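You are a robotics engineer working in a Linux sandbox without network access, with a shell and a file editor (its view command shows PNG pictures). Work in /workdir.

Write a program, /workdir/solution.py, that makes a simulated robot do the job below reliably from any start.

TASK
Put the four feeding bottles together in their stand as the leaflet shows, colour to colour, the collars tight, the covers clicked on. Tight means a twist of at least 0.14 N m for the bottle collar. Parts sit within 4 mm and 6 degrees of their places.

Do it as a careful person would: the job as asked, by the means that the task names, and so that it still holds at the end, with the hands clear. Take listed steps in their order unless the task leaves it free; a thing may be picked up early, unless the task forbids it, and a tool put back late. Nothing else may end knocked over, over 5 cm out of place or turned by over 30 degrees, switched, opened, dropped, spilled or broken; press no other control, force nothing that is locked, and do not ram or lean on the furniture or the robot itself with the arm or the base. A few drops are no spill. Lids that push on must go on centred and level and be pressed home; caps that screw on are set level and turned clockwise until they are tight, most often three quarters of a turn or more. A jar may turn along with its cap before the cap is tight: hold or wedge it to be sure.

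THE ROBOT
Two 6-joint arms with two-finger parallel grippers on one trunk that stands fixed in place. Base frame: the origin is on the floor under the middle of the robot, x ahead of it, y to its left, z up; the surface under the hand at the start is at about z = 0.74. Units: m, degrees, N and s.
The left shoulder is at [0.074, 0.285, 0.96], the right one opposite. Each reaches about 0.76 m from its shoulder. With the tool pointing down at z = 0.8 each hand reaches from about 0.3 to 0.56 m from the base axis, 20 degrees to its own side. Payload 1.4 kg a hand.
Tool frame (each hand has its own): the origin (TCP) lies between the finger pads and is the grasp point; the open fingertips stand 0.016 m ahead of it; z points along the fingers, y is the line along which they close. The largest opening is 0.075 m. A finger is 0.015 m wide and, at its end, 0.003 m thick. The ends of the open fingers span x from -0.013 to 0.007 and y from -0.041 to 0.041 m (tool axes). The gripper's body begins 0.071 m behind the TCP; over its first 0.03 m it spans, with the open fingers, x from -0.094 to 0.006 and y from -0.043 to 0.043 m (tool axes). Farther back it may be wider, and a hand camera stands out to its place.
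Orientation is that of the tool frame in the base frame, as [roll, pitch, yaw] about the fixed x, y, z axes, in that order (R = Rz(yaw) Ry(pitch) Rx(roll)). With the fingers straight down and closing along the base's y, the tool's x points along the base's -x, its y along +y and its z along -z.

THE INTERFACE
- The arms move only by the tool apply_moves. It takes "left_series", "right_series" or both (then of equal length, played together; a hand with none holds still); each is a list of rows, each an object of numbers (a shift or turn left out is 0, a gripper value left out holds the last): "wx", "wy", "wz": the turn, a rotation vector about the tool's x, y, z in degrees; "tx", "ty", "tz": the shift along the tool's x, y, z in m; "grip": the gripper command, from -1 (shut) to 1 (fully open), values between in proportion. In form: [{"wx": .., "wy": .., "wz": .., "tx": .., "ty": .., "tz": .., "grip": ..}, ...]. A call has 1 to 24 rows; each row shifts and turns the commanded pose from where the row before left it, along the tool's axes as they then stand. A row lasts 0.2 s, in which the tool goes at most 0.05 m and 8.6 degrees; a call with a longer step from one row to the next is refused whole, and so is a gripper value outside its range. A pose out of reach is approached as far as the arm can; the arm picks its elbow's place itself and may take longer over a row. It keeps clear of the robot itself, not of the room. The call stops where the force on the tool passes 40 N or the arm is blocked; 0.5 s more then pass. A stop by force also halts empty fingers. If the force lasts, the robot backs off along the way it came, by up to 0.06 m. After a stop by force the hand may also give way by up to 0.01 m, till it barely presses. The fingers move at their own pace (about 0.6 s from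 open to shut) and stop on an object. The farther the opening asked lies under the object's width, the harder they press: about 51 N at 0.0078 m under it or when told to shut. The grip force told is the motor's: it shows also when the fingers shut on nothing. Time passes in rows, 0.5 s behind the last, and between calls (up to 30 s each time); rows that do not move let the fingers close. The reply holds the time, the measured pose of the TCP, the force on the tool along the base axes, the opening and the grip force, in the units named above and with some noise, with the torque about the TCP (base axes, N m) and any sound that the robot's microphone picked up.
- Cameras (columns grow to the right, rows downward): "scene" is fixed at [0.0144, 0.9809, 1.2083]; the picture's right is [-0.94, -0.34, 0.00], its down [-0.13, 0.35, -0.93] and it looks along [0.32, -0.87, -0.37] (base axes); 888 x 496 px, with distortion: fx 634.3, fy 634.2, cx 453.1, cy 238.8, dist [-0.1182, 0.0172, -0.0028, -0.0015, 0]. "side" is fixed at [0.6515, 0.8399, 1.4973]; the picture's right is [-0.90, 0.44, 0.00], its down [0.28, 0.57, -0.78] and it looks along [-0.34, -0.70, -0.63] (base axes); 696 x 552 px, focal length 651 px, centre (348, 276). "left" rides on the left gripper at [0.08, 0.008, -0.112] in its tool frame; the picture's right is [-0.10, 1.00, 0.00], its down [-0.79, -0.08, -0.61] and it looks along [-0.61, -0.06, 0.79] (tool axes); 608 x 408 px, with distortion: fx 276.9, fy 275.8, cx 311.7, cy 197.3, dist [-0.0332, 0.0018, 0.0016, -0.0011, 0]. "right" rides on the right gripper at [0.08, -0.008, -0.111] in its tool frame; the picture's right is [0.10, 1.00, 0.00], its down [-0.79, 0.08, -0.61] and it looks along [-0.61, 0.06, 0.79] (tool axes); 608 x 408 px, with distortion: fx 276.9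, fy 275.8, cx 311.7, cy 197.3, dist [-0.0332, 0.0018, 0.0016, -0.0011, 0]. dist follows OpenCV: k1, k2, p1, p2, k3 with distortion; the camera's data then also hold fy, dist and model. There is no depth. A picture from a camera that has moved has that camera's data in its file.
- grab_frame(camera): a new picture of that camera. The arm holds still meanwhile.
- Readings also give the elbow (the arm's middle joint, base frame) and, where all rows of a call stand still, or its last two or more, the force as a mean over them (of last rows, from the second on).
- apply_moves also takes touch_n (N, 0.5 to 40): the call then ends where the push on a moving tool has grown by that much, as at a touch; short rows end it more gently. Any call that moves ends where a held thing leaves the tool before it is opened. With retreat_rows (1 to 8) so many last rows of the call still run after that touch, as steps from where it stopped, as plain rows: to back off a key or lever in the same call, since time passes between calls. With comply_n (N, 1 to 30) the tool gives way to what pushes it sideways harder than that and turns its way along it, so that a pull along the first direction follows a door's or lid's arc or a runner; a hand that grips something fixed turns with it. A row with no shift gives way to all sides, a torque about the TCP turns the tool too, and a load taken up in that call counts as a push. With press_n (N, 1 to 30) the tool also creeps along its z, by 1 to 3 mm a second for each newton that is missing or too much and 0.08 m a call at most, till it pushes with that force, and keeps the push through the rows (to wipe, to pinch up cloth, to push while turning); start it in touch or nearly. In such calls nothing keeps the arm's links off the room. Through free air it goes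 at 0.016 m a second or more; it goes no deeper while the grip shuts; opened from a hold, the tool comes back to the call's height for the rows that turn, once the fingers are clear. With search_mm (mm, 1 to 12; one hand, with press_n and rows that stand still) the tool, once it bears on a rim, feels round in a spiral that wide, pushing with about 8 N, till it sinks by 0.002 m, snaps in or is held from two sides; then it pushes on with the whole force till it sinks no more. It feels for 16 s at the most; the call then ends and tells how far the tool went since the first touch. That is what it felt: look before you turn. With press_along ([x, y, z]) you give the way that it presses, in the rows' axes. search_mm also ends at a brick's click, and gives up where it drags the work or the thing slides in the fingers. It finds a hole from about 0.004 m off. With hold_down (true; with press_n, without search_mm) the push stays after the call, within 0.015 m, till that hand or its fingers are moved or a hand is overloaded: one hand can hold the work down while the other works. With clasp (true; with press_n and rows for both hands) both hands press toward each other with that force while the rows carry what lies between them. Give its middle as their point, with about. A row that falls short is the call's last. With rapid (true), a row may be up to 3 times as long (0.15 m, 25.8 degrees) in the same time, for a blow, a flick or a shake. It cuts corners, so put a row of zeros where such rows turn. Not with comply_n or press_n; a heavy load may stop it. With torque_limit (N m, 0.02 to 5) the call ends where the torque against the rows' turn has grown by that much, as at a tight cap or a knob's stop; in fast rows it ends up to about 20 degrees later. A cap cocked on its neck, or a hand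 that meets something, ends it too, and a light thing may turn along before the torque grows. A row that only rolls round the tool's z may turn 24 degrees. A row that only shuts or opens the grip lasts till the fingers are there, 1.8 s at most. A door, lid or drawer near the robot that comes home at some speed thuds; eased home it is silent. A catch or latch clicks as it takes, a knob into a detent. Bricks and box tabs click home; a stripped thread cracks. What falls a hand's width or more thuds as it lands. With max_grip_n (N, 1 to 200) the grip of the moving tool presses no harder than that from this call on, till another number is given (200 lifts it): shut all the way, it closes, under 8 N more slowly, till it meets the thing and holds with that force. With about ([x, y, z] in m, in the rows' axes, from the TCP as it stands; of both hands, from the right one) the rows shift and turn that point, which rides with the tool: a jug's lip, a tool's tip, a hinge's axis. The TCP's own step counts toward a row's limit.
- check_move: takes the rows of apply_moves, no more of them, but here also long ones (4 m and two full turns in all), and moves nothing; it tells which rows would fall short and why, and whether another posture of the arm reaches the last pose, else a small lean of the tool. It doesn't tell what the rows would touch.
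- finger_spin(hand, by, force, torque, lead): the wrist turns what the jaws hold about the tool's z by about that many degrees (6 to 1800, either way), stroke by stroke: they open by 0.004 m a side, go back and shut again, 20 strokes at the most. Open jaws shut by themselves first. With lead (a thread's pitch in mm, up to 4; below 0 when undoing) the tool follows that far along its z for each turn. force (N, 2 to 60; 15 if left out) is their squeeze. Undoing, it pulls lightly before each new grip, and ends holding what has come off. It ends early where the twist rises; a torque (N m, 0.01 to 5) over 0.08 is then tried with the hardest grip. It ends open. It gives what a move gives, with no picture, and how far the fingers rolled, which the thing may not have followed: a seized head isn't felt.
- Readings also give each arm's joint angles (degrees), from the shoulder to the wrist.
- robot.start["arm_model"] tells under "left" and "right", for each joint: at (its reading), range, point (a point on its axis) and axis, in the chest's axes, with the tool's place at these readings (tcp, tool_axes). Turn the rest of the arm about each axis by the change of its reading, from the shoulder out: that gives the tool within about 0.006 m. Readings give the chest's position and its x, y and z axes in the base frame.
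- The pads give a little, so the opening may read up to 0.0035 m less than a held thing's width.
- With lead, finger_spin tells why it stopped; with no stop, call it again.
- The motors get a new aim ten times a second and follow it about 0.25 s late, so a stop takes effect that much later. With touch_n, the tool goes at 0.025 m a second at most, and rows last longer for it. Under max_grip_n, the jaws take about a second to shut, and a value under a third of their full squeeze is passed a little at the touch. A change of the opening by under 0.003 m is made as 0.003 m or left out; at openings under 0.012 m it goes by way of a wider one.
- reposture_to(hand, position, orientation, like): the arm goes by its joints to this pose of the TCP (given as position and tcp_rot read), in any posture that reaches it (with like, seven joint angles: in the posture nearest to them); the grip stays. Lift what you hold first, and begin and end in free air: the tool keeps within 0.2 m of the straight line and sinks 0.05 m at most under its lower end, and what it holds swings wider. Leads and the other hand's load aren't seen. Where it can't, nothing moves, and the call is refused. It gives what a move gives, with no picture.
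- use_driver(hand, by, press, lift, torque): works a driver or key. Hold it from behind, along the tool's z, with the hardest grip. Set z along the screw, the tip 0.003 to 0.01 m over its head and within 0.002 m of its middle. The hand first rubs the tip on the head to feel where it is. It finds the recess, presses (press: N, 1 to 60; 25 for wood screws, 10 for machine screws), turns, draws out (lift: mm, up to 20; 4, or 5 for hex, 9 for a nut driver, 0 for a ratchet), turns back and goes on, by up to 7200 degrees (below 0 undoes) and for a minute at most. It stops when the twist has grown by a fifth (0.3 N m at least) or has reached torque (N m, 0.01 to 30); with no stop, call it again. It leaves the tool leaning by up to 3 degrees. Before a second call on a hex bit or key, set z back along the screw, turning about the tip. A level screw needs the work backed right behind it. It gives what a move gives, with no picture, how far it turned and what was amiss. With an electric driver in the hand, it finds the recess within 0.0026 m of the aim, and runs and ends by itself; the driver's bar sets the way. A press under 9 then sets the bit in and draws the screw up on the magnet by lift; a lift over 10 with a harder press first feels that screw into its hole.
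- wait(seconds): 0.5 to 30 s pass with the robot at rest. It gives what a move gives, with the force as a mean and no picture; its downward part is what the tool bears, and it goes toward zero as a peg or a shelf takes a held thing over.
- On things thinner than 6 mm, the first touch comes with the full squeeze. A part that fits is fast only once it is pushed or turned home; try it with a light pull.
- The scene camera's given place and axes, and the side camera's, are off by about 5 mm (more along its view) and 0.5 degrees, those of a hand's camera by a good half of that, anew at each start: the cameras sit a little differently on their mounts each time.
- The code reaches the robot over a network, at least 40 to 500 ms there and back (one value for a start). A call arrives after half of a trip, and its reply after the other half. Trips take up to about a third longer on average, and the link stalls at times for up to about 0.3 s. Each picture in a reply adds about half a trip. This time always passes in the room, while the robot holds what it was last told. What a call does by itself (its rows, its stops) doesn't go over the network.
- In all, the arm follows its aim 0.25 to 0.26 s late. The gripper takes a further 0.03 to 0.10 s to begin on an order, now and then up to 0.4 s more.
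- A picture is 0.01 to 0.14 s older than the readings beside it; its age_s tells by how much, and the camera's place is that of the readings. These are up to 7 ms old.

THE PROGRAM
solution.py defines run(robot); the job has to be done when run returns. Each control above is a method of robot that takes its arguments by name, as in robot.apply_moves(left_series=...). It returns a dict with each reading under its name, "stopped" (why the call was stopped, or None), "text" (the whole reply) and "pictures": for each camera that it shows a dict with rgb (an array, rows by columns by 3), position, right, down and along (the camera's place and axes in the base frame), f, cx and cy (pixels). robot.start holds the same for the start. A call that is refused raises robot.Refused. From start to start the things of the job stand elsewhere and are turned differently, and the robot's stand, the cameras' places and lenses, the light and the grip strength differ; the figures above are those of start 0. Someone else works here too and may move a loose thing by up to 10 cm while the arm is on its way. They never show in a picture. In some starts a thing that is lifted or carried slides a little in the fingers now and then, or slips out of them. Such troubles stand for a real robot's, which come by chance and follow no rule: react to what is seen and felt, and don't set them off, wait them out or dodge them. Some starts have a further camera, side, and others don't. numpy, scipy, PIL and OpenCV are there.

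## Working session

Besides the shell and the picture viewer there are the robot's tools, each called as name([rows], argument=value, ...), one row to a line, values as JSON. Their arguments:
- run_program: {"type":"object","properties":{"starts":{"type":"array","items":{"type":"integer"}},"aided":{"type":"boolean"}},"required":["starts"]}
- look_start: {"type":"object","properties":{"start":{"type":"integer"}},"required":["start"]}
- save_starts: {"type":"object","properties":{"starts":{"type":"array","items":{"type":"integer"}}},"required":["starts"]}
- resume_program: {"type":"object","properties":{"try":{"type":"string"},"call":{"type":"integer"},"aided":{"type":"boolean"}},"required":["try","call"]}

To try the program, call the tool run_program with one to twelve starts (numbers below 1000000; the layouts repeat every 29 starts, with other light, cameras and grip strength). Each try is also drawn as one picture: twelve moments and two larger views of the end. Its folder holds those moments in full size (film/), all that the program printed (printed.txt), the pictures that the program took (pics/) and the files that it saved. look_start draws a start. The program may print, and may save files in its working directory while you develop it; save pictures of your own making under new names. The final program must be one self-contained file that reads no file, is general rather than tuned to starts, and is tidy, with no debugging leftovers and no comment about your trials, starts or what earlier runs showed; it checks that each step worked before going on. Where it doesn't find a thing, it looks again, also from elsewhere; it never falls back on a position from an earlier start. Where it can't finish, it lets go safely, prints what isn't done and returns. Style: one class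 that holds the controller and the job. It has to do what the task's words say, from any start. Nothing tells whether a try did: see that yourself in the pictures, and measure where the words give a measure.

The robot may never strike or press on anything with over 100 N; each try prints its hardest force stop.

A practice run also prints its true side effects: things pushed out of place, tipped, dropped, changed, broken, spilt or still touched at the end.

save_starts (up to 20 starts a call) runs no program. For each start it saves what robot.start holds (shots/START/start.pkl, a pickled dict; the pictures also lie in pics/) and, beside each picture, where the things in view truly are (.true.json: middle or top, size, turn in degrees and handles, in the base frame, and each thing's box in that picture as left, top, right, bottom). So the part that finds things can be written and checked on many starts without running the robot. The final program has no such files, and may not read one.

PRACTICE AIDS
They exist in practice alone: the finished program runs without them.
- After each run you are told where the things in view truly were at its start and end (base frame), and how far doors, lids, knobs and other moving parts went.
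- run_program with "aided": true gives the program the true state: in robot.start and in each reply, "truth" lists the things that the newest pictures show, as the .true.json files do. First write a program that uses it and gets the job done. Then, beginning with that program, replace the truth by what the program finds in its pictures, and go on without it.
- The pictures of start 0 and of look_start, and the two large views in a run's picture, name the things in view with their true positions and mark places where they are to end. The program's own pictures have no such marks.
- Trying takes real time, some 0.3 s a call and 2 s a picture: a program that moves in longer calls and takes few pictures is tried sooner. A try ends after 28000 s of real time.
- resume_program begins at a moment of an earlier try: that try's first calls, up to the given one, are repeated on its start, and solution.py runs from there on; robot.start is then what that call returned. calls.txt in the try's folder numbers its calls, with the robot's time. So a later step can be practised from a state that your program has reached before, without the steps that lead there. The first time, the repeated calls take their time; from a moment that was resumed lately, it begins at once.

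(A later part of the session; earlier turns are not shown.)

```bash
cd /workdir; ls; wc -l src/*.py lib/*.py; cat src/a_head.py
```

```text
cal1.pkl
cal2.pkl
cal_0.pkl
cal_3.pkl
cal_8.pkl
lib
pics
runs
shots
solution.py
src
start0
tools
v
   113 src/a_head.py
   205 src/b_geom.py
   176 src/c_vis.py
   367 src/d_see.py
   196 src/e_move.py
   116 src/f_survey.py
    98 src/g_plan.py
   144 src/h_handle.py
   314 src/i_job.py
    97 lib/dev.py
    39 lib/devtools.py
    59 lib/exp.py
  1729 lib/job.py
    29 lib/kin.py
    45 lib/mot.py
   105 lib/vis.py
  3832 total
"""Puts four feeding bottles together in their stand.

Every part is a turned shape. The hand cameras find the parts by colour and outline, and one Kalman
filter keeps their poses together with the errors of the arms' readings. Each part is then picked
up, measured in the fingers, fitted and checked, in the order of the leaflet.
"""
from types import SimpleNamespace as Record

import cv2
import numpy as np
from scipy.spatial.transform import Rotation

DEG = np.pi / 180
UP = np.array([0.0, 0.0, 1.0])
TABLE = 0.74

# The robot. Joint angles are counted so that both arms have the same equations.
SIDE = {"left": 1, "right": -1}
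LINKS = np.array([0.264, 0.2522, 0.0741])
SHOULDER_OFFSET = 0.02
ELBOW_STRAIGHT = 13.76 * DEG
WRIST_TO_TCP = np.array([0.0443, 0.0, 0.166])
JOINT_LOW = np.array([-125, -80, 26, -86, -80, -117]) * DEG
JOINT_HIGH = np.array([125, 110, 165, 87, 80, 117]) * DEG
JOINT_STIFFNESS = np.array([80, 80, 80, 10, 10, 10])  # N m per radian
JOINT_LAG = np.array([0.14, 0.33, 0.33, 0.28, 0.19, 0.18]) * DEG  # how far friction holds a joint behind its aim
JOINT_GIVE = np.array([0, 0.05, 0.1, 0.5, 1.5, 0]) * DEG  # per N m of the arm's own weight
FULL_GAP = 0.075
PINCH = np.array([0.002, 0.0, 0.009])  # the middle of the fingers' ends
FINGERTIP = np.array([0.002, 0.0, 0.016])
# Cuts through a finger: z, least x, greatest x and thickness, in the tool frame.
FINGER = np.array([[15, -3, 7.5, 2], [8, -7, 7.5, 3], [0, -13, 7.5, 3.5], [-14, -25, 8, 6.5],
                   [-28, -35, 8, 13], [-47, -50, 8, 22], [-62, -92, 8, 23]]) / 1000
# Balls (x, y, z, radius) that fill the gripper's body, the wrist and the camera.
HAND = np.array([[x, y, -85, 17] for x in (-79, -56, -32, -9) for y in (-28, 0, 28)]
                + [[-44, 0, -120, 36], [-44, 0, -160, 36], [-90, 0, -165, 38], [5, 0, -140, 14],
                   [30, 0, -135, 12], [55, 0, -130, 12], [85, 0, -118, 23]]) / 1000

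# An arm's share of the filter's state, with the spread expected of each entry.
BASE_SHIFT, BASE_TURN, OFFSET, DRIFT = slice(0, 3), slice(3, 6), slice(6, 12), slice(12, 18)
GIVE, MOUNT_SHIFT, MOUNT_TURN = slice(18, 20), slice(20, 23), slice(23, 26)
ARM_SPREAD = np.r_[0.012, 0.005, 0.006, np.array([0.4, 0.8, 0.4, 0.4, 0.6, 0.7, 3.5, 3, 3]) * DEG,
                   np.array([0.05, 0.05, 0.07, 0.12, 0.12, 0.1]) * DEG, 0.3, 0.3,
                   0.003, 0.003, 0.004, np.full(3, 0.3 * DEG)]
ARM_SIZE = len(ARM_SPREAD)

# The parts: profiles (radius, height) in mm, and the circles that show on them.
COLOURS = ("pink", "blue", "yellow", "green")
PROFILES = {kind: np.array([(0, points[0][1])] + points + [(0, points[-1][1])]) / 1000 for kind, points in {
    "ring": [(30.6, 6.5), (31.1, 35.7)],
    "bottle": [(20.4, 0), (25.1, 4.5), (25.3, 39.4), (25.3, 93.5), (17.5, 109), (18.5, 113.2),
               (17.9, 122.8), (17.3, 123.6)],
    "vent": [(4.4, 0), (4.6, 63), (13.4, 75.3), (13.5, 88.8), (17.1, 89.2), (17.3, 91.4),
             (11.3, 91.8), (7.2, 97.5)],
    "teat": [(16.7, 0), (17.4, 2.1), (14.6, 2.6), (13.6, 14.4), (11.6, 18.9), (10, 21.5), (6.4, 27),
             (5.2, 37.5), (2.4, 40)],
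    "collar": [(23.8, 0), (24.1, 10.3), (22.5, 13.9), (20, 21.1)],
    "cover": [(24.7, 0), (24.6, 23.6), (21.6, 37.5), (17, 49.1), (13.7, 50.9)],
}.items()}
RIM, HOLE, LABEL_FOOT, LABEL_TOP = range(4)
LABEL = (0.0394, 0.0935)
CIRCLES = {"collar": [(0.0138, 0.021, HOLE)],
           "bottle": [(0.0253, LABEL[0], LABEL_FOOT), (0.0253, LABEL[1], LABEL_TOP)]}
# Hue from and to, saturation from and to, least chroma, least brightness. Two paints look deeper in the shade.
PAINTS = [("pink", 305, 350, 0.22, 2, 22, 0), ("blue", 204, 235, 0.52, 2, 22, 0),
          ("green", 100, 156, 0.33, 2, 20, 0),
          ("yellow", 29, 68, 0.33, 2, 48, 0), ("yellow", 33, 60, 0.66, 2, 21, 0),
          ("pale blue", 186, 221, 0.11, 0.56, 14, 65), ("pale blue", 183, 209, 0.35, 2, 13, 25)]
PAINTED_MIDDLE = {"ring": 0.022, "bottle": 0.066, "vent": 0.064, "teat": 0.014, "collar": 0.01, "cover": 0.025}
# How far a part's axis leans from upright when it rests on the table; first the usual way, then on its side.
RESTING_TILTS = {"ring": [0], "bottle": [0, 90], "vent": [82], "teat": [0, 109], "collar": [0, 88, 180],
                 "cover": [0, 92, 180]}
# Cylinders (radius, from height, to height) that enclose each part.
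HULLS = {kind: np.array(cylinders) / 1000 for kind, cylinders in {
    "ring": [(31, 0, 36)], "bottle": [(25.3, 0, 102), (20, 102, 124)],
    "vent": [(4.6, 0, 66), (13.5, 68, 97), (17.3, 89, 92)], "teat": [(17.4, 0, 3), (14.5, 3, 20), (8, 20, 40)],
    "collar": [(24, 0, 21)], "cover": [(24.7, 0, 30), (22.5, 30, 51)], "post": [(10, 0, 45)]}.items()}
# Grips: where along the axis, the width there, the opening to come with, and by how much the fingers stop short
# to reach farther. Parts are fitted with the first grip; the others are for moving them out of awkward places.
GRIPS = {kind: [Record(**dict(zip(("height", "width", "opening", "short"), np.divide(grip, 1000)))) for grip in grips]
         for kind, grips in {
    "bottle": [(83, 50, 68, 0), (55, 50, 60, 0), (117, 36, 48, 0)],
    "vent": [(90, 34, 47, 0), (80, 27, 38, 0), (80, 27, 38, 7), (58, 9, 22, 0), (36, 9, 22, 0)],
    "teat": [(15, 28, 46, 0), (32, 11, 24, 0), (32, 11, 24, 5)],
    "collar": [(11, 48, 64, 0), (11, 48, 56, 0), (10, 47, 58, 7), (9, 46, 58, 13)],
    "cover": [(20, 49, 66, 0), (38, 43, 53, 0), (36, 42, 54, 11)]}.items()}
# How each part is handled, in the leaflet's order: the grip force, the best angle between its axis and the tool,
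# the heights to pause at over its seat, the push to set it down with, that seat's height over the bottle's foot,
# and where along its axis the part rests on the seat.
HANDLING = {kind: Record(**dict(zip("force lean pauses press seat rim".split(), row))) for kind, row in {
    "bottle": (30, 15, (0.05, 0.035), 1.5, 0.0, 0.0), "vent": (20, 65, (0.105, 0.04), 0, 0.034, 0.089),
    "teat": (6, 15, (0.035, 0.015), 0, 0.126, 0.0), "collar": (25, 10, (0.062, 0.03), 4.5, 0.1145, 0.0),
    "cover": (10, 10, (0.06, 0.03), 3, 0.122, 0.0)}.items()}
TEAT_SQUASH = 0.2
TIGHT_SEAT = 0.111
TIGHT_TORQUE = 0.25
WEDGE = 9 * DEG
MOST_SETBACKS = 9
LEANS = np.r_[-180:180:5, 42.5:70:5] * DEG
SPINS = np.arange(0, 360, 10) * DEG
STANDOFF = 0.065

# The left hand's views of the table, mirrored for the right: x and y looked at, azimuth, tilt, distance.
SURVEY = [(0.42, 0.05, -70, 5, 0.39), (0.40, -0.10, -75, 20, 0.42), (0.26, 0.12, -90, 0, 0.38),
          (0.40, 0.30, -90, 0, 0.39), (0.56, 0.15, -25, 25, 0.42), (0.62, 0.10, -30, 42, 0.48),
          (0.58, 0.42, 10, 22, 0.42), (0.34, 0.42, 25, 0, 0.39), (0.40, 0.58, 85, 15, 0.42),
          (0.40, 0.36, 90, 5, 0.39), (0.36, 0.22, 55, 2, 0.37), (0.33, -0.02, -95, 32, 0.42)]
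# The fixtures: half the length and half the depth of their footprints.
STAND, RACK, LEAFLET = (0.18, 0.044), (0.118, 0.028), (0.21, 0.03)
PLATE = 0.008
DETOUR = 1.5
RESTING_COST = 0.8
TIGHT_SPOT = 20  # the cost of a pose in which the hand may brush something
```

```bash
cd /workdir; cat src/b_geom.py
```

```text
# ---------------------------------------------------------------- geometry

def norm(v):
    return np.linalg.norm(v, axis=-1)


def unit(v):
    return v / (norm(v)[..., None] + 1e-12)


def ramp(x, low, high):
    return np.clip((x - low) / (high - low), 0, 1)


def heading(angle):
    return np.stack([np.cos(angle), np.sin(angle), 0 * angle], -1)


def turn(axis, angle):
    """Rotation matrices about the coordinate axis of that number."""
    i, j = (axis + 1) % 3, (axis + 2) % 3
    rot = np.zeros(np.shape(angle) + (3, 3))
    rot[..., axis, axis] = 1
    rot[..., i, i] = rot[..., j, j] = np.cos(angle)
    rot[..., j, i] = np.sin(angle)
    rot[..., i, j] = -rot[..., j, i]
    return rot


def rotation(vector):
    return Rotation.from_rotvec(np.array(vector)).as_matrix()


def rotation_vector(rot):
    return Rotation.from_matrix(rot).as_rotvec()


def axes_round(axis):
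    """A rotation matrix whose z is the given axis and whose y is level, or nearly."""
    y = unit(np.cross(axis, UP if abs(axis[2]) < 0.9 else [1, 0, 0]))
    return np.stack([np.cross(y, axis), y, axis], 1)


def axes_at(tilts):
    """Axes that lean from upright by these angles (degrees), all the way round."""
    return [np.sin(tilt) * heading(azimuth) + np.cos(tilt) * UP for tilt in np.multiply(tilts, DEG)
            for azimuth in np.linspace(0, 2 * np.pi, max(1, round(24 * np.sin(tilt))), endpoint=False)]


def angle_between(one, other):
    return np.arctan2(norm(np.cross(one, other)), one @ other)


def make_pose(position, rot):
    pose = np.zeros(np.broadcast_shapes(np.shape(position)[:-1], np.shape(rot)[:-2]) + (4, 4))
    pose[..., :3, :3], pose[..., :3, 3], pose[..., 3, 3] = rot, position, 1
    return pose


def shifted(pose, shift):
    return make_pose(pose[..., :3, 3] + shift, pose[..., :3, :3])


def between(start, end, share):
    """Poses on the straight way from one pose to another."""
    swing = rotation_vector(end[:3, :3] @ start[:3, :3].T)
    return make_pose(start[:3, 3] + share * (end - start)[:3, 3], rotation(share * swing) @ start[:3, :3])


def steps_between(start, end, shift, swing):
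    """Poses that lead straight to the end, in steps no longer than this shift and this turn."""
    angle = norm(rotation_vector(end[:3, :3] @ start[:3, :3].T))
    count = int(max(norm((end - start)[:3, 3]) / shift, angle / swing)) + 1
    return between(start, end, np.arange(1, count + 1)[:, None] / count)


def carry(pose, points):
    """Points given in a frame, expressed outside it."""
    return points @ np.swapaxes(pose[..., :3, :3], -1, -2) + pose[..., None, :3, 3]


def outside_by(beyond):
    """The distance from a box-like shape, given how far a point lies beyond each pair of its faces."""
    return norm(np.maximum(beyond, 0)) + np.minimum(beyond.max(-1), 0)


def from_box(points, pose, half):
    return outside_by(np.abs((points - pose[:3, 3]) @ pose[:3, :3]) - half)


def swung(pose, pivot, vectors):
    """A pose turned about a point by each of these rotation vectors."""
    rot = rotation(vectors)
    return make_pose(pivot - rot @ pivot, rot) @ pose


def aligned(pose, foot, axis, new_foot, new_axis):
    """A pose that goes along with a part from one place to another."""
    swing = unit(np.cross(axis, new_axis)) * angle_between(axis, new_axis)
    return shifted(swung(pose, foot, swing), new_foot - foot)


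def poses_round(place, axis, leans, point):
    """Tool poses that have a point of the tool at a place, for each lean from an axis and each spin round it."""
    rot = axes_round(axis) @ turn(2, SPINS) @ turn(1, np.pi - leans)[:, None]
    return make_pose(place - rot @ point, rot)


def way_out(pose, grip):
    """The way along which a hand comes to a grip: along its fingers, but from above if it has to stretch."""
    return unit(-pose[..., :3, 2] + (grip.short > 0) * pose[..., 2:3, 0] * pose[..., :3, 0])


def tool_pose(position, azimuth, tilt, roll=0):
    """The tool pointing down, tilted towards an azimuth and rolled about its z (degrees)."""
    return make_pose(position, turn(2, azimuth * DEG) @ turn(1, np.pi - tilt * DEG) @ turn(2, roll * DEG))


# ---------------------------------------------------------------- kinematics

def other_hand(hand):
    return next(name for name in SIDE if name != hand)


def arm_base(hand):
    return np.array([0.06, 0.3 * SIDE[hand], 0.96])


def forward(q):
    """Shoulder, elbow, forearm's end and wrist, and the tool's pose, all from the arm's base."""
    swing = turn(2, q[..., 0])
    lean = np.cumsum(q[..., 1:4], -1) - [0, ELBOW_STRAIGHT, 0]
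    links = LINKS[:, None] * np.stack([np.sin(lean), 0 * lean, np.cos(lean)], -1)
    points = np.cumsum(np.concatenate([0 * links[..., :1, :], links], -2), -2) + [SHOULDER_OFFSET, 0, 0]
    points = points @ np.swapaxes(swing, -1, -2)
    rot = swing @ turn(1, lean[..., 2]) @ turn(0, q[..., 4]) @ turn(2, q[..., 5])
    return points, make_pose(points[..., 3, :] + rot @ WRIST_TO_TCP, rot)


def inverse(pose):
    """Joint angles for a tool pose given from the arm's base; out of reach, the elbow is straight."""
    wrist = pose[..., :3, 3] - pose[..., :3, :3] @ WRIST_TO_TCP
    swing = np.arctan2(wrist[..., 1], wrist[..., 0])
    rot = turn(2, -swing) @ pose[..., :3, :3]
    pitch = np.arctan2(rot[..., 0, 2], rot[..., 2, 2]) % (2 * np.pi)
    out = norm(wrist[..., :2]) - SHOULDER_OFFSET - LINKS[2] * np.sin(pitch)
    up = wrist[..., 2] - LINKS[2] * np.cos(pitch)
    upper, fore = LINKS[:2]
    bend = np.arccos(np.clip((out ** 2 + up ** 2 - upper ** 2 - fore ** 2) / (2 * upper * fore), -1, 1))
    lift = np.arctan2(out, up) - np.arctan2(fore * np.sin(bend), upper + fore * np.cos(bend))
    elbow = bend + ELBOW_STRAIGHT
    return np.stack([swing, lift, elbow, pitch - lift - elbow, -np.arcsin(np.clip(rot[..., 1, 2], -1, 1)),
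                     np.arctan2(rot[..., 1, 0], rot[..., 1, 1])], -1)


def joint_errors(state, q):
    """True minus read joint angles: fixed offsets, a drift, and the give under the arm's weight."""
    points, tool = forward(q)
    wrist, along = points[..., 3:, :], tool[..., None, :3, 2]
    centres = np.concatenate([(points[..., :3, :] + points[..., 1:, :]) / 2, wrist + 0.065 * along], -2)
    weights = 9.8 * np.array([1.5, 1.0, 0.45, 1.1])
    across = heading(q[..., 0] + np.pi / 2)
    axes = [across] * 3 + [(tool[..., :3, :3] @ turn(2, -q[..., 5]))[..., 0]]
    sag = np.zeros(np.shape(q))
    for k, axis in enumerate(axes):
        moment = np.cross(UP, weights[k:] @ (centres[..., k:, :] - points[..., k:k + 1, :]))
        sag[..., k + 1] = JOINT_GIVE[k + 1] * (axis * moment).sum(-1)
    errors = state[..., OFFSET] + state[..., DRIFT] + sag
    errors[..., 3:5] += state[..., GIVE] * sag[..., 3:5]
    return errors


def yielding(q, point, force):
    """How far each joint's aim has to lead for a point of the tool to push with a force."""
    places = forward(q[..., None, :] + 1e-6 * np.eye(7, 6))[1][..., :3, :] @ np.r_[point, 1]
    work = (places * force[..., None, :]).sum(-1)
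    return (work[..., :6] - work[..., 6:]) / 1e-6 * (1 / JOINT_STIFFNESS + JOINT_GIVE)


def parked(hand):
    return inverse(tool_pose([0.16, 0.22 * SIDE[hand], 0.06], 55 * SIDE[hand], 10))


def true_base(hand, state):
    return make_pose(arm_base(hand) + state[..., BASE_SHIFT], rotation(state[..., BASE_TURN]))


def true_arm(hand, state, q):
    """Where the arm's joints and its tool truly are when the joints read q."""
    points, tool = forward(q + joint_errors(state, q + state[..., OFFSET]))
    base = true_base(hand, state)
    return carry(base, points), base @ tool


def joints_for(hand, state, pose):
    """The joint readings at which the tool truly has that pose."""
    q = inverse(np.linalg.inv(true_base(hand, state)) @ pose)
    return q - joint_errors(state, q - joint_errors(state, q) + state[OFFSET])


def read_pose(reply, hand):
    rot = Rotation.from_euler("xyz", reply[hand + "_tcp_rot"], degrees=True).as_matrix()
    return make_pose(np.array(reply[hand + "_position"]) - arm_base(hand), rot)
```

```bash
cd /workdir; cat src/c_vis.py
```

```text
# ---------------------------------------------------------------- pictures

def camera_pose(picture):
    axes = np.stack([picture["right"], picture["down"], picture["along"]], 1)
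    return make_pose(np.array(picture["position"]), Rotation.from_matrix(axes).as_matrix())


def make_view(picture, rack_hue):
    """A picture with its lens, and for each paint a map of how well the pixels agree with it."""
    rgb = np.asarray(picture["rgb"], np.float32)
    hue, saturation, value = cv2.split(cv2.cvtColor(cv2.GaussianBlur(rgb, (0, 0), 0.7), cv2.COLOR_RGB2HSV))
    paint = {"white": ramp(saturation, 0.3, 0.17) * ramp(value, 75, 115)}
    for name, hue0, hue1, sat0, sat1, chroma, bright in PAINTS:
        if name == "pale blue":  # a blue cast brings the rack's hue up to that of the vents
            hue0 += float(np.clip(rack_hue - 178, 0, 16))
        agreement = (ramp(hue, hue0 - 3, hue0 + 3) * ramp(hue, hue1 + 3, hue1 - 3)
                     * ramp(saturation, sat0 * 0.8, sat0 * 1.2) * ramp(saturation, sat1 * 1.15, sat1 * 0.85)
                     * ramp(saturation * value, chroma * 0.7, chroma * 1.3)
                     * ramp(value, bright * 0.8 - 1, bright * 1.2))
        paint[name] = np.maximum(agreement, paint.get(name, 0))
    return Record(rgb=rgb, paint=paint, size=np.array(rgb.shape[1::-1]), pose=camera_pose(picture),
                  focal=np.array([picture["f"], picture.get("fy", picture["f"])]),
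                  centre=np.array([picture["cx"], picture["cy"]]) - 0.5,
                  lens=np.array(picture.get("dist", [0] * 5), float))


def project(view, points):
    local = (points - view.pose[:3, 3]) @ view.pose[:3, :3]
    x, y = np.moveaxis(np.clip(local[..., :2] / np.maximum(local[..., 2:], 1e-3), -2, 2), -1, 0)
    k1, k2, p1, p2, k3 = view.lens
    r2 = np.minimum(x * x + y * y, 2.5)
    gain = 1 + r2 * (k1 + r2 * (k2 + r2 * k3))
    return view.centre + view.focal * np.stack([x * gain + 2 * p1 * x * y + p2 * (r2 + 2 * x * x),
                                                y * gain + p1 * (r2 + 2 * y * y) + 2 * p2 * x * y], -1)


def pixel_slopes(view, points):
    """How the points' pixels change as the points move."""
    steps = project(view, points[..., None, :] + 1e-5 * np.eye(3)) - project(view, points)[..., None, :]
    return np.swapaxes(steps, -1, -2) / 1e-5


def rays(view, pixels):
    flat = ((np.reshape(pixels, (-1, 1, 2)) - view.centre) / view.focal).astype(float)
    flat = cv2.undistortPoints(flat, np.eye(3), view.lens)[:, 0]
    return unit(np.c_[flat, np.ones(len(flat))]) @ view.pose[:3, :3].T


def at_height(view, pixel, height):
    """The point of that height which a pixel shows."""
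    eye, ray = view.pose[:3, 3], rays(view, pixel)[0]
    return eye + ray * (height - eye[2]) / min(ray[2], -0.05)


def sample(image, pixels):
    pixels = np.asarray(pixels, np.float32)
    return cv2.remap(image, pixels[..., 0], pixels[..., 1], cv2.INTER_LINEAR, borderMode=cv2.BORDER_REPLICATE)


def ray_hits(kind, foot, axis, eye, directions):
    """How far along each ray a part's surface lies; infinite where the ray misses it."""
    profile = PROFILES[kind]
    (r0, h0), (r1, h1) = profile[:-1].T, profile[1:].T + [[0], [1e-6]]
    height, climb = (eye - foot) @ axis, (directions @ axis)[:, None] + 1e-9
    origin, sideways = eye - foot - height * axis, directions - climb * axis
    a, b = (sideways ** 2).sum(1)[:, None], (sideways @ origin)[:, None]
    start, span = (h0 - height) / climb, (h1 - h0) / climb
    square = a * span ** 2 - (r1 - r0) ** 2 + 1e-18
    linear = (a * start + b) * span - r0 * (r1 - r0)
    root = linear ** 2 - square * (a * start ** 2 + 2 * b * start + origin @ origin - r0 ** 2)
    share = (np.multiply.outer([-1, 1], np.sqrt(np.maximum(root, 0))) - linear) / square
    distance = start + share * span
    return np.where((root >= 0) & (share >= 0) & (share <= 1) & (distance > 0), distance, np.inf).min((0, 2))


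def subset(record, keep):
    return Record(**{name: values[keep] for name, values in vars(record).items()})


def outline(view, kind, foot, axis, spacing=3.0):
    """Points along a part's outline and circles as the view would show them, with outward normals."""
    profile, axes, eye = PROFILES[kind], axes_round(axis), view.pose[:3, 3]
    local = (eye - foot) @ axes
    step = spacing * max(0.08, norm(local - profile[-1, 1] * UP / 2)) / view.focal[0]
    rows = []
    for radius, height, mark in [(*corner, RIM) for corner in profile[1:-1]] + CIRCLES.get(kind, []):
        angles = np.arange(0, 2 * np.pi, min(step / radius, 0.8))
        rows.append(np.c_[angles, np.tile([radius, height, 0, 0, mark], (len(angles), 1))])
    for low, high in zip(profile[1:-2], profile[2:-1]):
        slope = high - low
        grazing = (low[0] * slope[1] - (low[1] - local[2]) * slope[0]) / (slope[1] * norm(local[:2]) + 1e-12)
        if abs(grazing) < 1:
            count = max(1, int(norm(slope) / step))
            along = low + np.outer((np.arange(count) + 0.5) / count, slope)
            for angle in np.arctan2(local[1], local[0]) + np.arccos(grazing) * np.array([-1, 1]):
                rows.append(np.c_[np.full(count, angle), along, np.tile([*slope, RIM], (count, 1))])
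    angle, radius, height, widen, rise, mark = np.concatenate(rows).T[..., None]
    radial = heading(angle[:, 0]) @ axes.T
    points = foot + radius * radial + height * axis
    tangent = np.where(rise > 0, widen * radial + rise * axis, np.cross(axis, radial))
    ray, distance = unit(points - eye), norm(points - eye)
    normal = unit(np.cross(tangent, ray))
    one, other = (ray_hits(kind, foot, axis, eye, unit(ray + sign * 0.15 / view.focal[0] * normal))
                  for sign in (1, -1))
    outward = np.select([mark == HOLE, mark == LABEL_FOOT], [-radial, -axis], axis)
    mark = mark[:, 0]
    normal *= np.where(mark == RIM, np.where(np.isinf(one), 1, -1), np.sign((normal * outward).sum(1)))[:, None]
    facing = np.abs(np.maximum(one, other) - distance) < 0.002
    shown = np.where(mark == RIM, np.isinf(one) != np.isinf(other), facing)
    slopes = pixel_slopes(view, points)
    across = unit(np.einsum("nij,nj->ni", slopes, tangent)[:, ::-1] * [1, -1])
    across *= np.sign(np.einsum("ni,nij,nj->n", across, slopes, normal))[:, None]
    painted = np.full(len(points), True)
    if kind == "bottle":
        inner = unit(ray - 2 / view.focal[0] * normal)
        height = local[2] + np.minimum(ray_hits(kind, foot, axis, eye, inner), 9) * (inner @ axis)
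        painted = (LABEL[0] < height) & (height < LABEL[1])
    line = Record(points=points, pixels=project(view, points), across=across, mark=mark, distance=distance,
                  slopes=np.einsum("ni,nij->nj", across, slopes), painted=painted)
    return subset(line, shown & (painted | (mark == RIM)) & (ray @ view.pose[:3, 2] > 0.3))


def in_sight(view, pixels):
    """Which pixels lie in the picture and are not covered by the hand."""
    inside = ((pixels > 3) & (pixels < view.size - 4)).all(-1)
    column, row = np.moveaxis(np.clip(pixels, 0, view.size - 1).astype(int), -1, 0)
    return inside & ~view.covered[row, column]


def find_edges(view, line, colour, reach, lenient=False):
    """Searches across an outline for the edge of that paint: offsets in pixels and their weights.

    Lenient, it also takes an edge against another shade of the same paint.
    """
    steps = np.arange(-reach - 3, reach + 3.01, 0.5)
    pixels = line.pixels[:, None] + steps[:, None] * line.across[:, None]
    paint, rgb = sample(view.paint[colour], pixels), sample(view.rgb, pixels)
    if not line.painted.all():
        paint[~line.painted] = sample(view.paint["white"], pixels[~line.painted])
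    lit = paint * rgb.max(2)
    lit = np.minimum(1, 1.5 * (lit / (lit.max(1, keepdims=True) + 10)) ** 2)
    paint = np.where((line.mark == HOLE)[:, None], lit, paint)
    count, rows = len(steps) - 12, np.arange(len(pixels))

    def beside(values, side):
        return sum(values[:, 6 + side * k:6 + side * k + count] for k in range(2, 6)) / 4

    fall = beside(paint, -1) - beside(paint, 1)
    if lenient:
        contrast = norm(beside(rgb, -1) - beside(rgb, 1))
        fall = np.maximum(fall, beside(paint, -1) * 0.8 * contrast / (contrast + 25))
    rough = (fall * (1 - 0.3 * (steps[6:-6] / reach) ** 2)).argmax(1) + 6
    change = (rgb[rows, rough - 4] + rgb[rows, rough - 5] - rgb[rows, rough + 4] - rgb[rows, rough + 5]) / 2
    level = np.einsum("nsc,nc->ns", rgb, unit(change))
    drop = np.pad(level[:, :-4] + level[:, 1:-3] - level[:, 3:-1] - level[:, 4:], ((0, 0), (2, 2)))
    peak = rough - 3 + drop[rows[:, None], rough[:, None] + np.arange(-3, 4)].argmax(1)
    before, top, after = (drop[rows, peak + k] for k in (-1, 0, 1))
    offset = steps[peak] + 0.25 * np.clip((before - after) / np.minimum(before - 2 * top + after, -1e-6), -1, 1)
    offset += 0.4 * (change.sum(1) < 0)  # a bright background bleeds into the part
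    found = (fall[rows, rough - 6] > 0.35) & (norm(change) > 18) & (top >= np.maximum(before, after))
    return offset, found * np.clip(norm(change) / 60, 0, 1)


def best_shift(paint, line, window):
    """The shift, up to a window of pixels, at which an outline best encloses paint, and how well it does."""
    line = subset(line, line.painted & (line.mark != HOLE))
    line = subset(line, slice(None, None, len(line.mark) // 60 + 1))
    size = 2 * window + 1
    total = np.zeros((size, size), np.float32)
    for sign in (1, -1):
        for pixel in line.pixels - sign * 2 * line.across:
            total += sign * cv2.getRectSubPix(paint, (size, size), tuple(pixel))
    row, column = np.unravel_index(total.argmax(), total.shape)
    return np.array([column, row]) - window, total.max() / max(len(line.mark), 8)
```

```bash
cd /workdir; cat src/d_see.py
```

```text
def finger_corners(gap, side):
    """Corners of the cuts through one finger, in the tool frame."""
    return np.array([[x, side * (gap / 2 + y), z] for z, *span, thick in FINGER for x in span for y in (0, thick)])


def resting_height(kind, axis):
    """How high a part's foot lies over the surface that it rests on."""
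    return (PROFILES[kind] @ [norm(axis[:2]), -axis[2]]).max()


class BottleJob:
    """The controller and the job."""

    def __init__(self, robot):
        self.robot, self.reply = robot, robot.start
        self.parts, self.posts, self.eyes = [], [], []
        self.surveyed, self.work_area, self.heard = False, None, ""
        self.boxes = {"robot": (make_pose([0, 0, 0.8], np.eye(3)), np.array([0.17, 0.44, 0.062]))}
        self.random = np.random.default_rng(0)
        self.state = np.zeros(2 * ARM_SIZE + 6 * 4 * len(PROFILES))
        self.cov = np.diag(np.r_[ARM_SPREAD, ARM_SPREAD, 0 * self.state[2 * ARM_SIZE:]] ** 2)
        self.arms = {}
        for k, hand in enumerate(SIDE):
            index = np.arange(k * ARM_SIZE, (k + 1) * ARM_SIZE)
            tool = shifted(read_pose(self.reply, hand), arm_base(hand))
            self.arms[hand] = Record(index=index, state=self.state[index[0]:index[-1] + 1], held=None,
                                     mount=np.linalg.inv(tool) @ camera_pose(self.reply["pictures"][hand]),
                                     aim=read_pose(self.reply, hand), q=self.joints(hand), lag=np.zeros(6),
                                     looked_from=self.joints(hand), rack_hue=0)
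        for kind in PROFILES:
            for colour in COLOURS:
                at = 2 * ARM_SIZE + 6 * len(self.parts)
                self.parts.append(Record(
                    kind=kind, paint={"vent": "pale blue", "teat": "yellow"}.get(kind, colour),
                    index=np.arange(at, at + 6), foot=self.state[at:at + 3], axis=self.state[at + 3:at + 6],
                    known=False, lost=True, hand=None, ring=None, fitted=False, done=False, setbacks=0,
                    sightings=0, match=0.0, share=0.0))
        self.rings = self.parts[:4]

    # ------------------------------------------------------------ where things are

    def joints(self, hand):
        return inverse(read_pose(self.reply, hand))

    def tool(self, hand):
        return true_arm(hand, self.arms[hand].state, self.joints(hand))[1]

    def solve(self, hand, pose):
        return joints_for(hand, self.arms[hand].state, pose)

    def gap(self, hand):
        return self.reply[hand + "_finger_gap"]

    def where(self, part, tool=None):
        """A part's foot and axis in the base frame; those of a held part are kept in the tool frame."""
        if part.hand is None:
            return part.foot.copy(), part.axis.copy()
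        tool = self.tool(part.hand) if tool is None else tool
        return tool[:3, :3] @ part.foot + tool[:3, 3], tool[:3, :3] @ part.axis

    def set_part(self, part, foot, axis, spread, lean):
        """Starts a part's estimate afresh, with these spreads of its position and of its axis."""
        part.foot[:], part.axis[:] = foot, unit(axis)
        self.cov[part.index], self.cov[:, part.index] = 0, 0
        self.doubt([part], spread, lean)

    def tie(self, part, base, height, spread, lean):
        """Starts a part's estimate afresh on the axis of another part, at a height above that one's foot."""
        link = np.eye(6) + height * np.eye(6, k=3)
        self.state[part.index] = link @ self.state[base.index]
        self.cov[part.index] = link @ self.cov[base.index]
        self.cov[:, part.index] = self.cov[:, base.index] @ link.T
        self.doubt([part], spread, lean, part.foot + HANDLING[part.kind].rim * part.axis)

    def doubt(self, parts, spread, lean, pivot=None):
        """Allows for a common shift of these parts, and a turn about a pivot or the first one's foot."""
        moves, pivot = np.zeros((6, len(self.state))), parts[0].foot if pivot is None else pivot
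        lean = np.reshape(lean, (-1, 1))
        for part in parts:
            moves[:3, part.index[:3]] = np.eye(3) * spread
            moves[3:, part.index[:3]] = np.cross(np.eye(3), part.foot - pivot) * lean
            moves[3:, part.index[3:]] = np.cross(np.eye(3), part.axis) * lean
        self.cov += moves.T @ moves

    # ------------------------------------------------------------ seeing

    def look(self, hand):
        """Takes a picture with a hand's camera and brings the estimates up to date with it."""
        view = self.open_view(hand, self.robot.grab_frame(camera=hand)["pictures"][hand])
        self.eyes.append(view.pose[:3, 3])
        self.track(view)
        self.discover(view)
        return view

    def open_view(self, hand, picture):
        arm = self.arms[hand]
        view = make_view(picture, arm.rack_hue)
        view.hand, view.q = hand, inverse(shifted(view.pose @ np.linalg.inv(arm.mount), -arm_base(hand)))
        keep = np.exp(-norm(view.q - arm.looked_from) / (30 * DEG))
        drift, arm.looked_from = arm.index[DRIFT], view.q
        self.state[drift] *= keep
        self.cov[drift] *= keep
        self.cov[:, drift] *= keep
        self.cov[drift, drift] += (1.03 - keep ** 2) * ARM_SPREAD[DRIFT] ** 2
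        self.aim(view)
        nudged = self.camera(hand, arm.state + 1e-5 * np.eye(ARM_SIZE), view.q)[1] @ np.linalg.inv(view.pose)
        view.twists = np.c_[nudged[:, :3, 3], rotation_vector(nudged[:, :3, :3])].T / 1e-5
        covered = np.zeros(view.rgb.shape[:2], np.uint8)
        body = np.array([[x, y, z] for x in (-0.094, 0.008) for y in (-0.07, 0.07) for z in (-0.09, -0.064)])
        for corners in [finger_corners(self.gap(hand), side) for side in (1, -1)] + [body]:
            pixels = project(view, carry(view.tool, corners)).astype(np.int32)
            cv2.fillConvexPoly(covered, cv2.convexHull(pixels), 1)
        margin = int(7 + 3000 * np.sqrt(np.diag(self.cov)[arm.index[MOUNT_SHIFT]].max()))
        view.covered = cv2.dilate(covered, np.ones((margin, margin))) > 0
        return view

    def camera(self, hand, state, q):
        tool = true_arm(hand, state, q)[1]
        return tool, tool @ self.arms[hand].mount @ make_pose(state[..., MOUNT_SHIFT],
                                                              rotation(state[..., MOUNT_TURN]))

    def aim(self, view):
        view.tool, view.pose = self.camera(view.hand, self.arms[view.hand].state, view.q)

    def seen_at(self, view, part):
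        return self.where(part, view.tool if part.hand == view.hand else None)

    def middle(self, view, part):
        foot, axis = self.seen_at(view, part)
        return foot + axis * PROFILES[part.kind][-1, 1] / 2

    def visible_outline(self, view, part):
        """The share of a part's outline that nothing hides, and that shows against another paint."""
        line = outline(view, part.kind, *self.seen_at(view, part))
        whole, eye = len(line.mark), view.pose[:3, 3]
        if part.hand and part.kind == "teat":  # the fingers squash it
            across, middle = view.tool[:3, 1], self.middle(view, part)
            line.points -= TEAT_SQUASH * np.outer((line.points - middle) @ across, across)
            line.pixels = project(view, line.points)
        line = subset(line, in_sight(view, line.pixels))
        for other in self.parts:
            if other.index is part.index or other.lost or not len(line.mark):
                continue
            towards = self.middle(view, other) - eye
            size = norm(PROFILES[other.kind] - [0, PROFILES[other.kind][-1, 1] / 2]).max()
            if norm(np.cross(unit(line.points - eye), towards)).min() > size + 0.004:
                continue
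            within, beyond = (ray_hits(other.kind, *self.seen_at(view, other), eye,
                                       rays(view, line.pixels + shift * line.across)) for shift in (-2, 2.5))
            alike = other.paint == part.paint and other.kind != "bottle"
            hidden = (within < line.distance - 0.002) | (beyond < line.distance - 0.012)
            line = subset(line, ~hidden & ~(alike & np.isfinite(beyond) & (line.mark == RIM)))
        return line, len(line.mark) / max(whole, 1)

    def sensitivity(self, view, part, points, slopes):
        """How picture measures with these slopes at points of a part change with the state."""
        rows = np.zeros((len(points), len(self.state)))
        arm, (foot, axis) = self.arms[view.hand], self.seen_at(view, part)
        rows[:, arm.index] = -np.c_[slopes, np.cross(points, slopes)] @ view.twists
        frame = np.eye(3)
        if part.hand:
            rows[:, arm.index[:MOUNT_SHIFT.start]] = 0
            frame = view.tool[:3, :3]
        rows[:, part.index] = np.c_[slopes @ frame, np.cross(np.cross(points - foot, slopes), axis) @ frame]
        return rows

    def centre_on(self, view, parts):
        """Shifts the estimates till the parts' outlines lie on their paint, as a start for the edge fit."""
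        cov = self.cov.copy()

        def forecast(part):
            point = self.middle(view, part)
            rows = self.sensitivity(view, part, np.array([point, point]), pixel_slopes(view, point))
            return project(view, point), rows, rows @ cov @ rows.T + 1.2 ** 2 * np.eye(2)

        for _ in range(3):
            matches = []
            for part in parts:
                pixel, _, spread = forecast(part)
                window = int(min(50, 3.5 * np.sqrt(np.linalg.eigvalsh(spread)[1])))
                if window > 5 and (window < 20 or part.kind not in ("vent", "teat")):
                    line = self.visible_outline(view, part)[0]
                    shift, score = best_shift(view.paint[part.paint], line, window)
                    if score > 0.45 and line.painted.sum() > 14:
                        matches.append((score, part, pixel + shift))
            for _, part, found in sorted(matches, key=lambda match: -match[0]):
                pixel, rows, spread = forecast(part)
                if (found - pixel) @ np.linalg.solve(spread, found - pixel) < 20:
                    gain = cov @ rows.T @ np.linalg.inv(spread)
                    self.state += gain @ (found - pixel)
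                    cov -= gain @ rows @ cov
                    self.aim(view)
            if not matches:
                break

    def fit_edges(self, view, parts, prior, cov, reaches):
        """An iterated Kalman update from the parts' edges. Returns the new covariance."""
        posterior = cov
        for reach in reaches:
            size = len(prior)
            normal = np.zeros((size + 1, size + 1))
            for part in parts:
                line, part.share = self.visible_outline(view, part)
                part.shown, part.match, part.support = line.painted.sum(), 0.0, 0
                if part.shown < 8:
                    continue
                # A cover's sides mirror what is round them, so its paint ends less sharply.
                blur = max(1, 0.001 * (part.kind == "cover") * view.focal[0] / line.distance.mean())
                offset, weight = find_edges(view, line, part.paint, round(reach * blur), bool(part.hand))
                offset /= blur
                close = (weight > 0) & (np.abs(offset) < max(reach - 1, 1.2))
                part.match = close[line.painted].mean()
                part.support = close.sum() - 2 * (~close & line.painted).sum()
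                if part.match < 0.45:
                    continue
                weight *= np.where(line.painted, 1, 0.4) / (1 + (offset / (0.4 * reach)) ** 2)
                weight *= min(1, 25 / weight.sum()) / 0.45 ** 2
                rows = self.sensitivity(view, part, line.points, line.slopes) / blur
                rows = np.c_[rows, offset + rows @ (self.state - prior)]
                swell = 0.25 ** 2 + (0.00015 * view.focal[0] / line.distance.mean()) ** 2
                common = weight @ rows  # a swelling of the whole outline tells nothing
                normal += (rows.T * weight) @ rows - np.outer(common, common) / (weight.sum() + 1 / swell)
            posterior = np.linalg.solve(np.eye(size) + cov @ normal[:size, :size], cov)
            self.state[:] = prior + posterior @ normal[:size, size]
            for part in self.parts:
                part.axis[:] = unit(part.axis)
            self.aim(view)
        return (posterior + posterior.T) / 2

    def track(self, view):
        parts = []
        for part in self.parts:
            part.match, part.shown, part.share = 0.0, 0, 0.0
            if part.known and part.hand in (None, view.hand):
                local = (self.middle(view, part) - view.pose[:3, 3]) @ view.pose[:3, :3]
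                if norm(local) < 0.62 and local[2] > 0.5 * norm(local):
                    parts.append(part)
        prior = self.state.copy()
        self.centre_on(view, parts)
        self.cov = self.fit_edges(view, parts, prior, self.cov, (4, 3, 2, 2))
        for part in parts:
            if part.match > 0.6 and part.share > 0.3:
                part.lost, part.sightings = False, part.sightings + 1
            elif part.match < 0.3 and part.share > 0.6 and part.shown > 25 and not (part.hand or part.fitted):
                part.lost = True
            if not (part.hand or part.fitted) and any(
                    other is not part and other.kind == part.kind and not other.lost and not other.hand
                    and norm(self.middle(view, other) - self.middle(view, part)) < 0.008 for other in parts):
                part.known, part.lost = False, True  # one thing has been taken for two

    def unexplained_blobs(self, view, paint):
        """Patches of a paint over the table that belong to no known part."""
        mask = ((view.paint[paint] > 0.5) & ~view.covered).astype(np.uint8)
        for part in self.parts:
            if not part.lost and (part.paint == paint or part.kind == "bottle"):
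                pixels = outline(view, part.kind, *self.seen_at(view, part)).pixels
                if len(pixels) > 2 and part.kind == "vent":
                    for pixel in pixels:
                        cv2.circle(mask, tuple(pixel.astype(int)), 3, 0, -1)
                    foot, axis = self.seen_at(view, part)
                    for radius, height in PROFILES["vent"][1:5]:
                        point = foot + height * axis
                        size = int(radius * view.focal[0] / norm(point - view.pose[:3, 3]))
                        cv2.circle(mask, tuple(project(view, point).astype(int)), size, 0, -1)
                elif len(pixels) > 2 and part.paint == paint:
                    hull = cv2.convexHull(pixels.astype(np.int32))
                    cv2.fillConvexPoly(mask, hull, 0)
                    cv2.polylines(mask, [hull], True, 0, 5)
        _, labels, stats, centres = cv2.connectedComponentsWithStats(mask)
        for (*_, width, height, area), centre in zip(stats[1:], centres[1:]):
            point = at_height(view, centre, TABLE + 0.02)
            distance = norm(point - view.pose[:3, 3])
            above = np.array([at_height(view, centre, TABLE + height) for height in (0.09, 0.14, 0.19)])
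            printed = "leaflet" in self.boxes and from_box(above, *self.boxes["leaflet"]).min() < 0
            if (area * (distance / view.focal[0]) ** 2 > 0.018 ** 2 and area > 40 and distance < 0.58
                    and 0.1 < point[0] < 0.95 and abs(point[1]) < 0.9 and not printed):
                yield centre, max(width, height), mask

    def discover(self, view):
        """Searches a view for the parts whose place is not known."""
        for paint in dict.fromkeys(part.paint for part in self.parts):
            for _ in range(3):
                missing = [part for part in self.parts if part.paint == paint and part.lost]
                if not missing or not any(self.identify(view, missing, *blob)
                                          for blob in self.unexplained_blobs(view, paint)):
                    break

    def best_fit(self, view, guesses, spreads):
        """Fits the likeliest of some guesses at a part to the picture's edges. Returns the best, if any fits."""
        saved, tried, best = self.state.copy(), [], None
        for guess in sorted(guesses, key=lambda guess: -guess.score):
            if guess.score < 0.3 or len(tried) == 4 + len(guesses) // 60:
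                break
            if any(other.kind == guess.kind and norm(other.foot - guess.foot) < 0.008
                   and angle_between(other.axis, guess.axis) < 20 * DEG for other in tried):
                continue
            tried.append(guess)
            probe = Record(**{**vars(guess.part), "kind": guess.kind})
            probe.foot[:], probe.axis[:] = guess.foot, guess.axis
            cov = np.zeros_like(self.cov)
            cov[probe.index, probe.index] = np.square(spreads(guess.axis))
            self.fit_edges(view, [probe], self.state.copy(), cov, (4, 3, 2, 2))
            if probe.match > 0.5 and probe.support > (best.support if best else -np.inf):
                best = Record(**{**vars(probe), "foot": probe.foot.copy(), "axis": probe.axis.copy()})
            self.state[:] = saved
        return best

    def identify(self, view, missing, centre, size, mask):
        """Tries the shapes of their paint on a blob, and takes the best one if it is one of these parts."""
        image = view.paint[missing[0].paint] * cv2.dilate(mask, np.ones((3, 3)))

        def guesses(kind, axes, lift=0.0):
            """The shape with each of these axes, moved over the table to where it best covers the blob."""
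            for axis in axes:
                offset = axis * PAINTED_MIDDLE[kind]
                height = TABLE + lift + (kind != "ring") * resting_height(kind, axis) + offset[2]
                middle = at_height(view, centre, height)
                for window in (min(40, size // 2 + 2), 10):
                    shift, score = best_shift(image, outline(view, kind, middle - offset, axis), window)
                    middle = at_height(view, project(view, middle) + shift, height)
                    if score < 0.25 or norm(shift) < 4:
                        break
                yield Record(part=missing[0], kind=kind, foot=middle - offset, axis=axis, score=score)

        def resting(axis):
            return np.r_[0.01, 0.01, np.array([0.003, 0.15, 0.15, 0.05]) * (abs(axis[2]) < 0.9)]

        def propped(_):
            return np.r_[np.full(3, 0.015), np.full(3, 0.15)]

        wanted = dict.fromkeys(part.kind for part in missing if self.surveyed and part.kind != "ring")
        kinds = dict.fromkeys(part.kind for part in self.parts if part.paint == missing[0].paint)
        spreads = resting
        best = self.best_fit(view, [guess for kind in kinds for guess in guesses(
            kind, axes_at(RESTING_TILTS[kind][:None if kind in wanted else 1]))], spreads)
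        if wanted and not (best and best.match > 0.85):  # it may lean on something or lie on it
            aloft = at_height(view, centre, TABLE + 0.14)
            lifts = [0.0, 0.025] + [0.125] * any(norm((ring.foot - aloft)[:2]) < 0.04 for ring in self.rings)
            other = self.best_fit(view, [guess for kind in wanted for lift in lifts
                                         for guess in guesses(kind, axes_at(range(0, 181, 15)), lift)], propped)
            if other and (not best or other.support > best.support + 0.3 * best.shown):
                best, spreads = other, propped
        choices = [part for part in missing if best and part.kind == best.kind]
        if not choices or best.match < 0.72 or best.share < 0.6 or best.support < 12:
            return False
        part = min(choices, key=lambda choice: norm(choice.foot - best.foot))
        part.known, part.lost, part.sightings = True, False, -2 if spreads is propped else 0
        self.set_part(part, best.foot, best.axis, [0.05, 0.05, spreads(best.axis)[2] + 0.0001],
                      spreads(best.axis)[:2:-1])
        self.cov = self.fit_edges(view, [part], self.state.copy(), self.cov, (2, 2))
        return True

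    def find_in_fingers(self, view, part):
        """Searches a view for a held part that may have slid or swung, and takes a pose that fits better."""
        guesses, down = [], unit(-view.tool[2, :3] * [1, 0, 1])
        for swing in rotation(np.outer(np.arange(-48, 49, 8) * DEG, [0, 1, 0])):
            for slide in np.arange(-0.006, 0.025, 0.003):
                guess = Record(part=part, kind=part.kind, index=part.index, hand=part.hand, paint=part.paint,
                               foot=PINCH + swing @ (part.foot - PINCH) + slide * down, axis=swing @ part.axis)
                guess.score = best_shift(view.paint[part.paint], self.visible_outline(view, guess)[0], 2)[1]
                guesses.append(guess)
        best = self.best_fit(view, guesses, lambda _: [0.004, 0.001, 0.004, 0.07, 0.01, 0.07])
        if best and best.match > part.match + 0.15 and best.share > 0.6 * part.share:
            self.set_part(part, best.foot, best.axis, [0.002, 0.001, 0.002], [0.01, 0.04, 0.01])
            self.cov = self.fit_edges(view, [part], self.state.copy(), self.cov, (2, 2))
```

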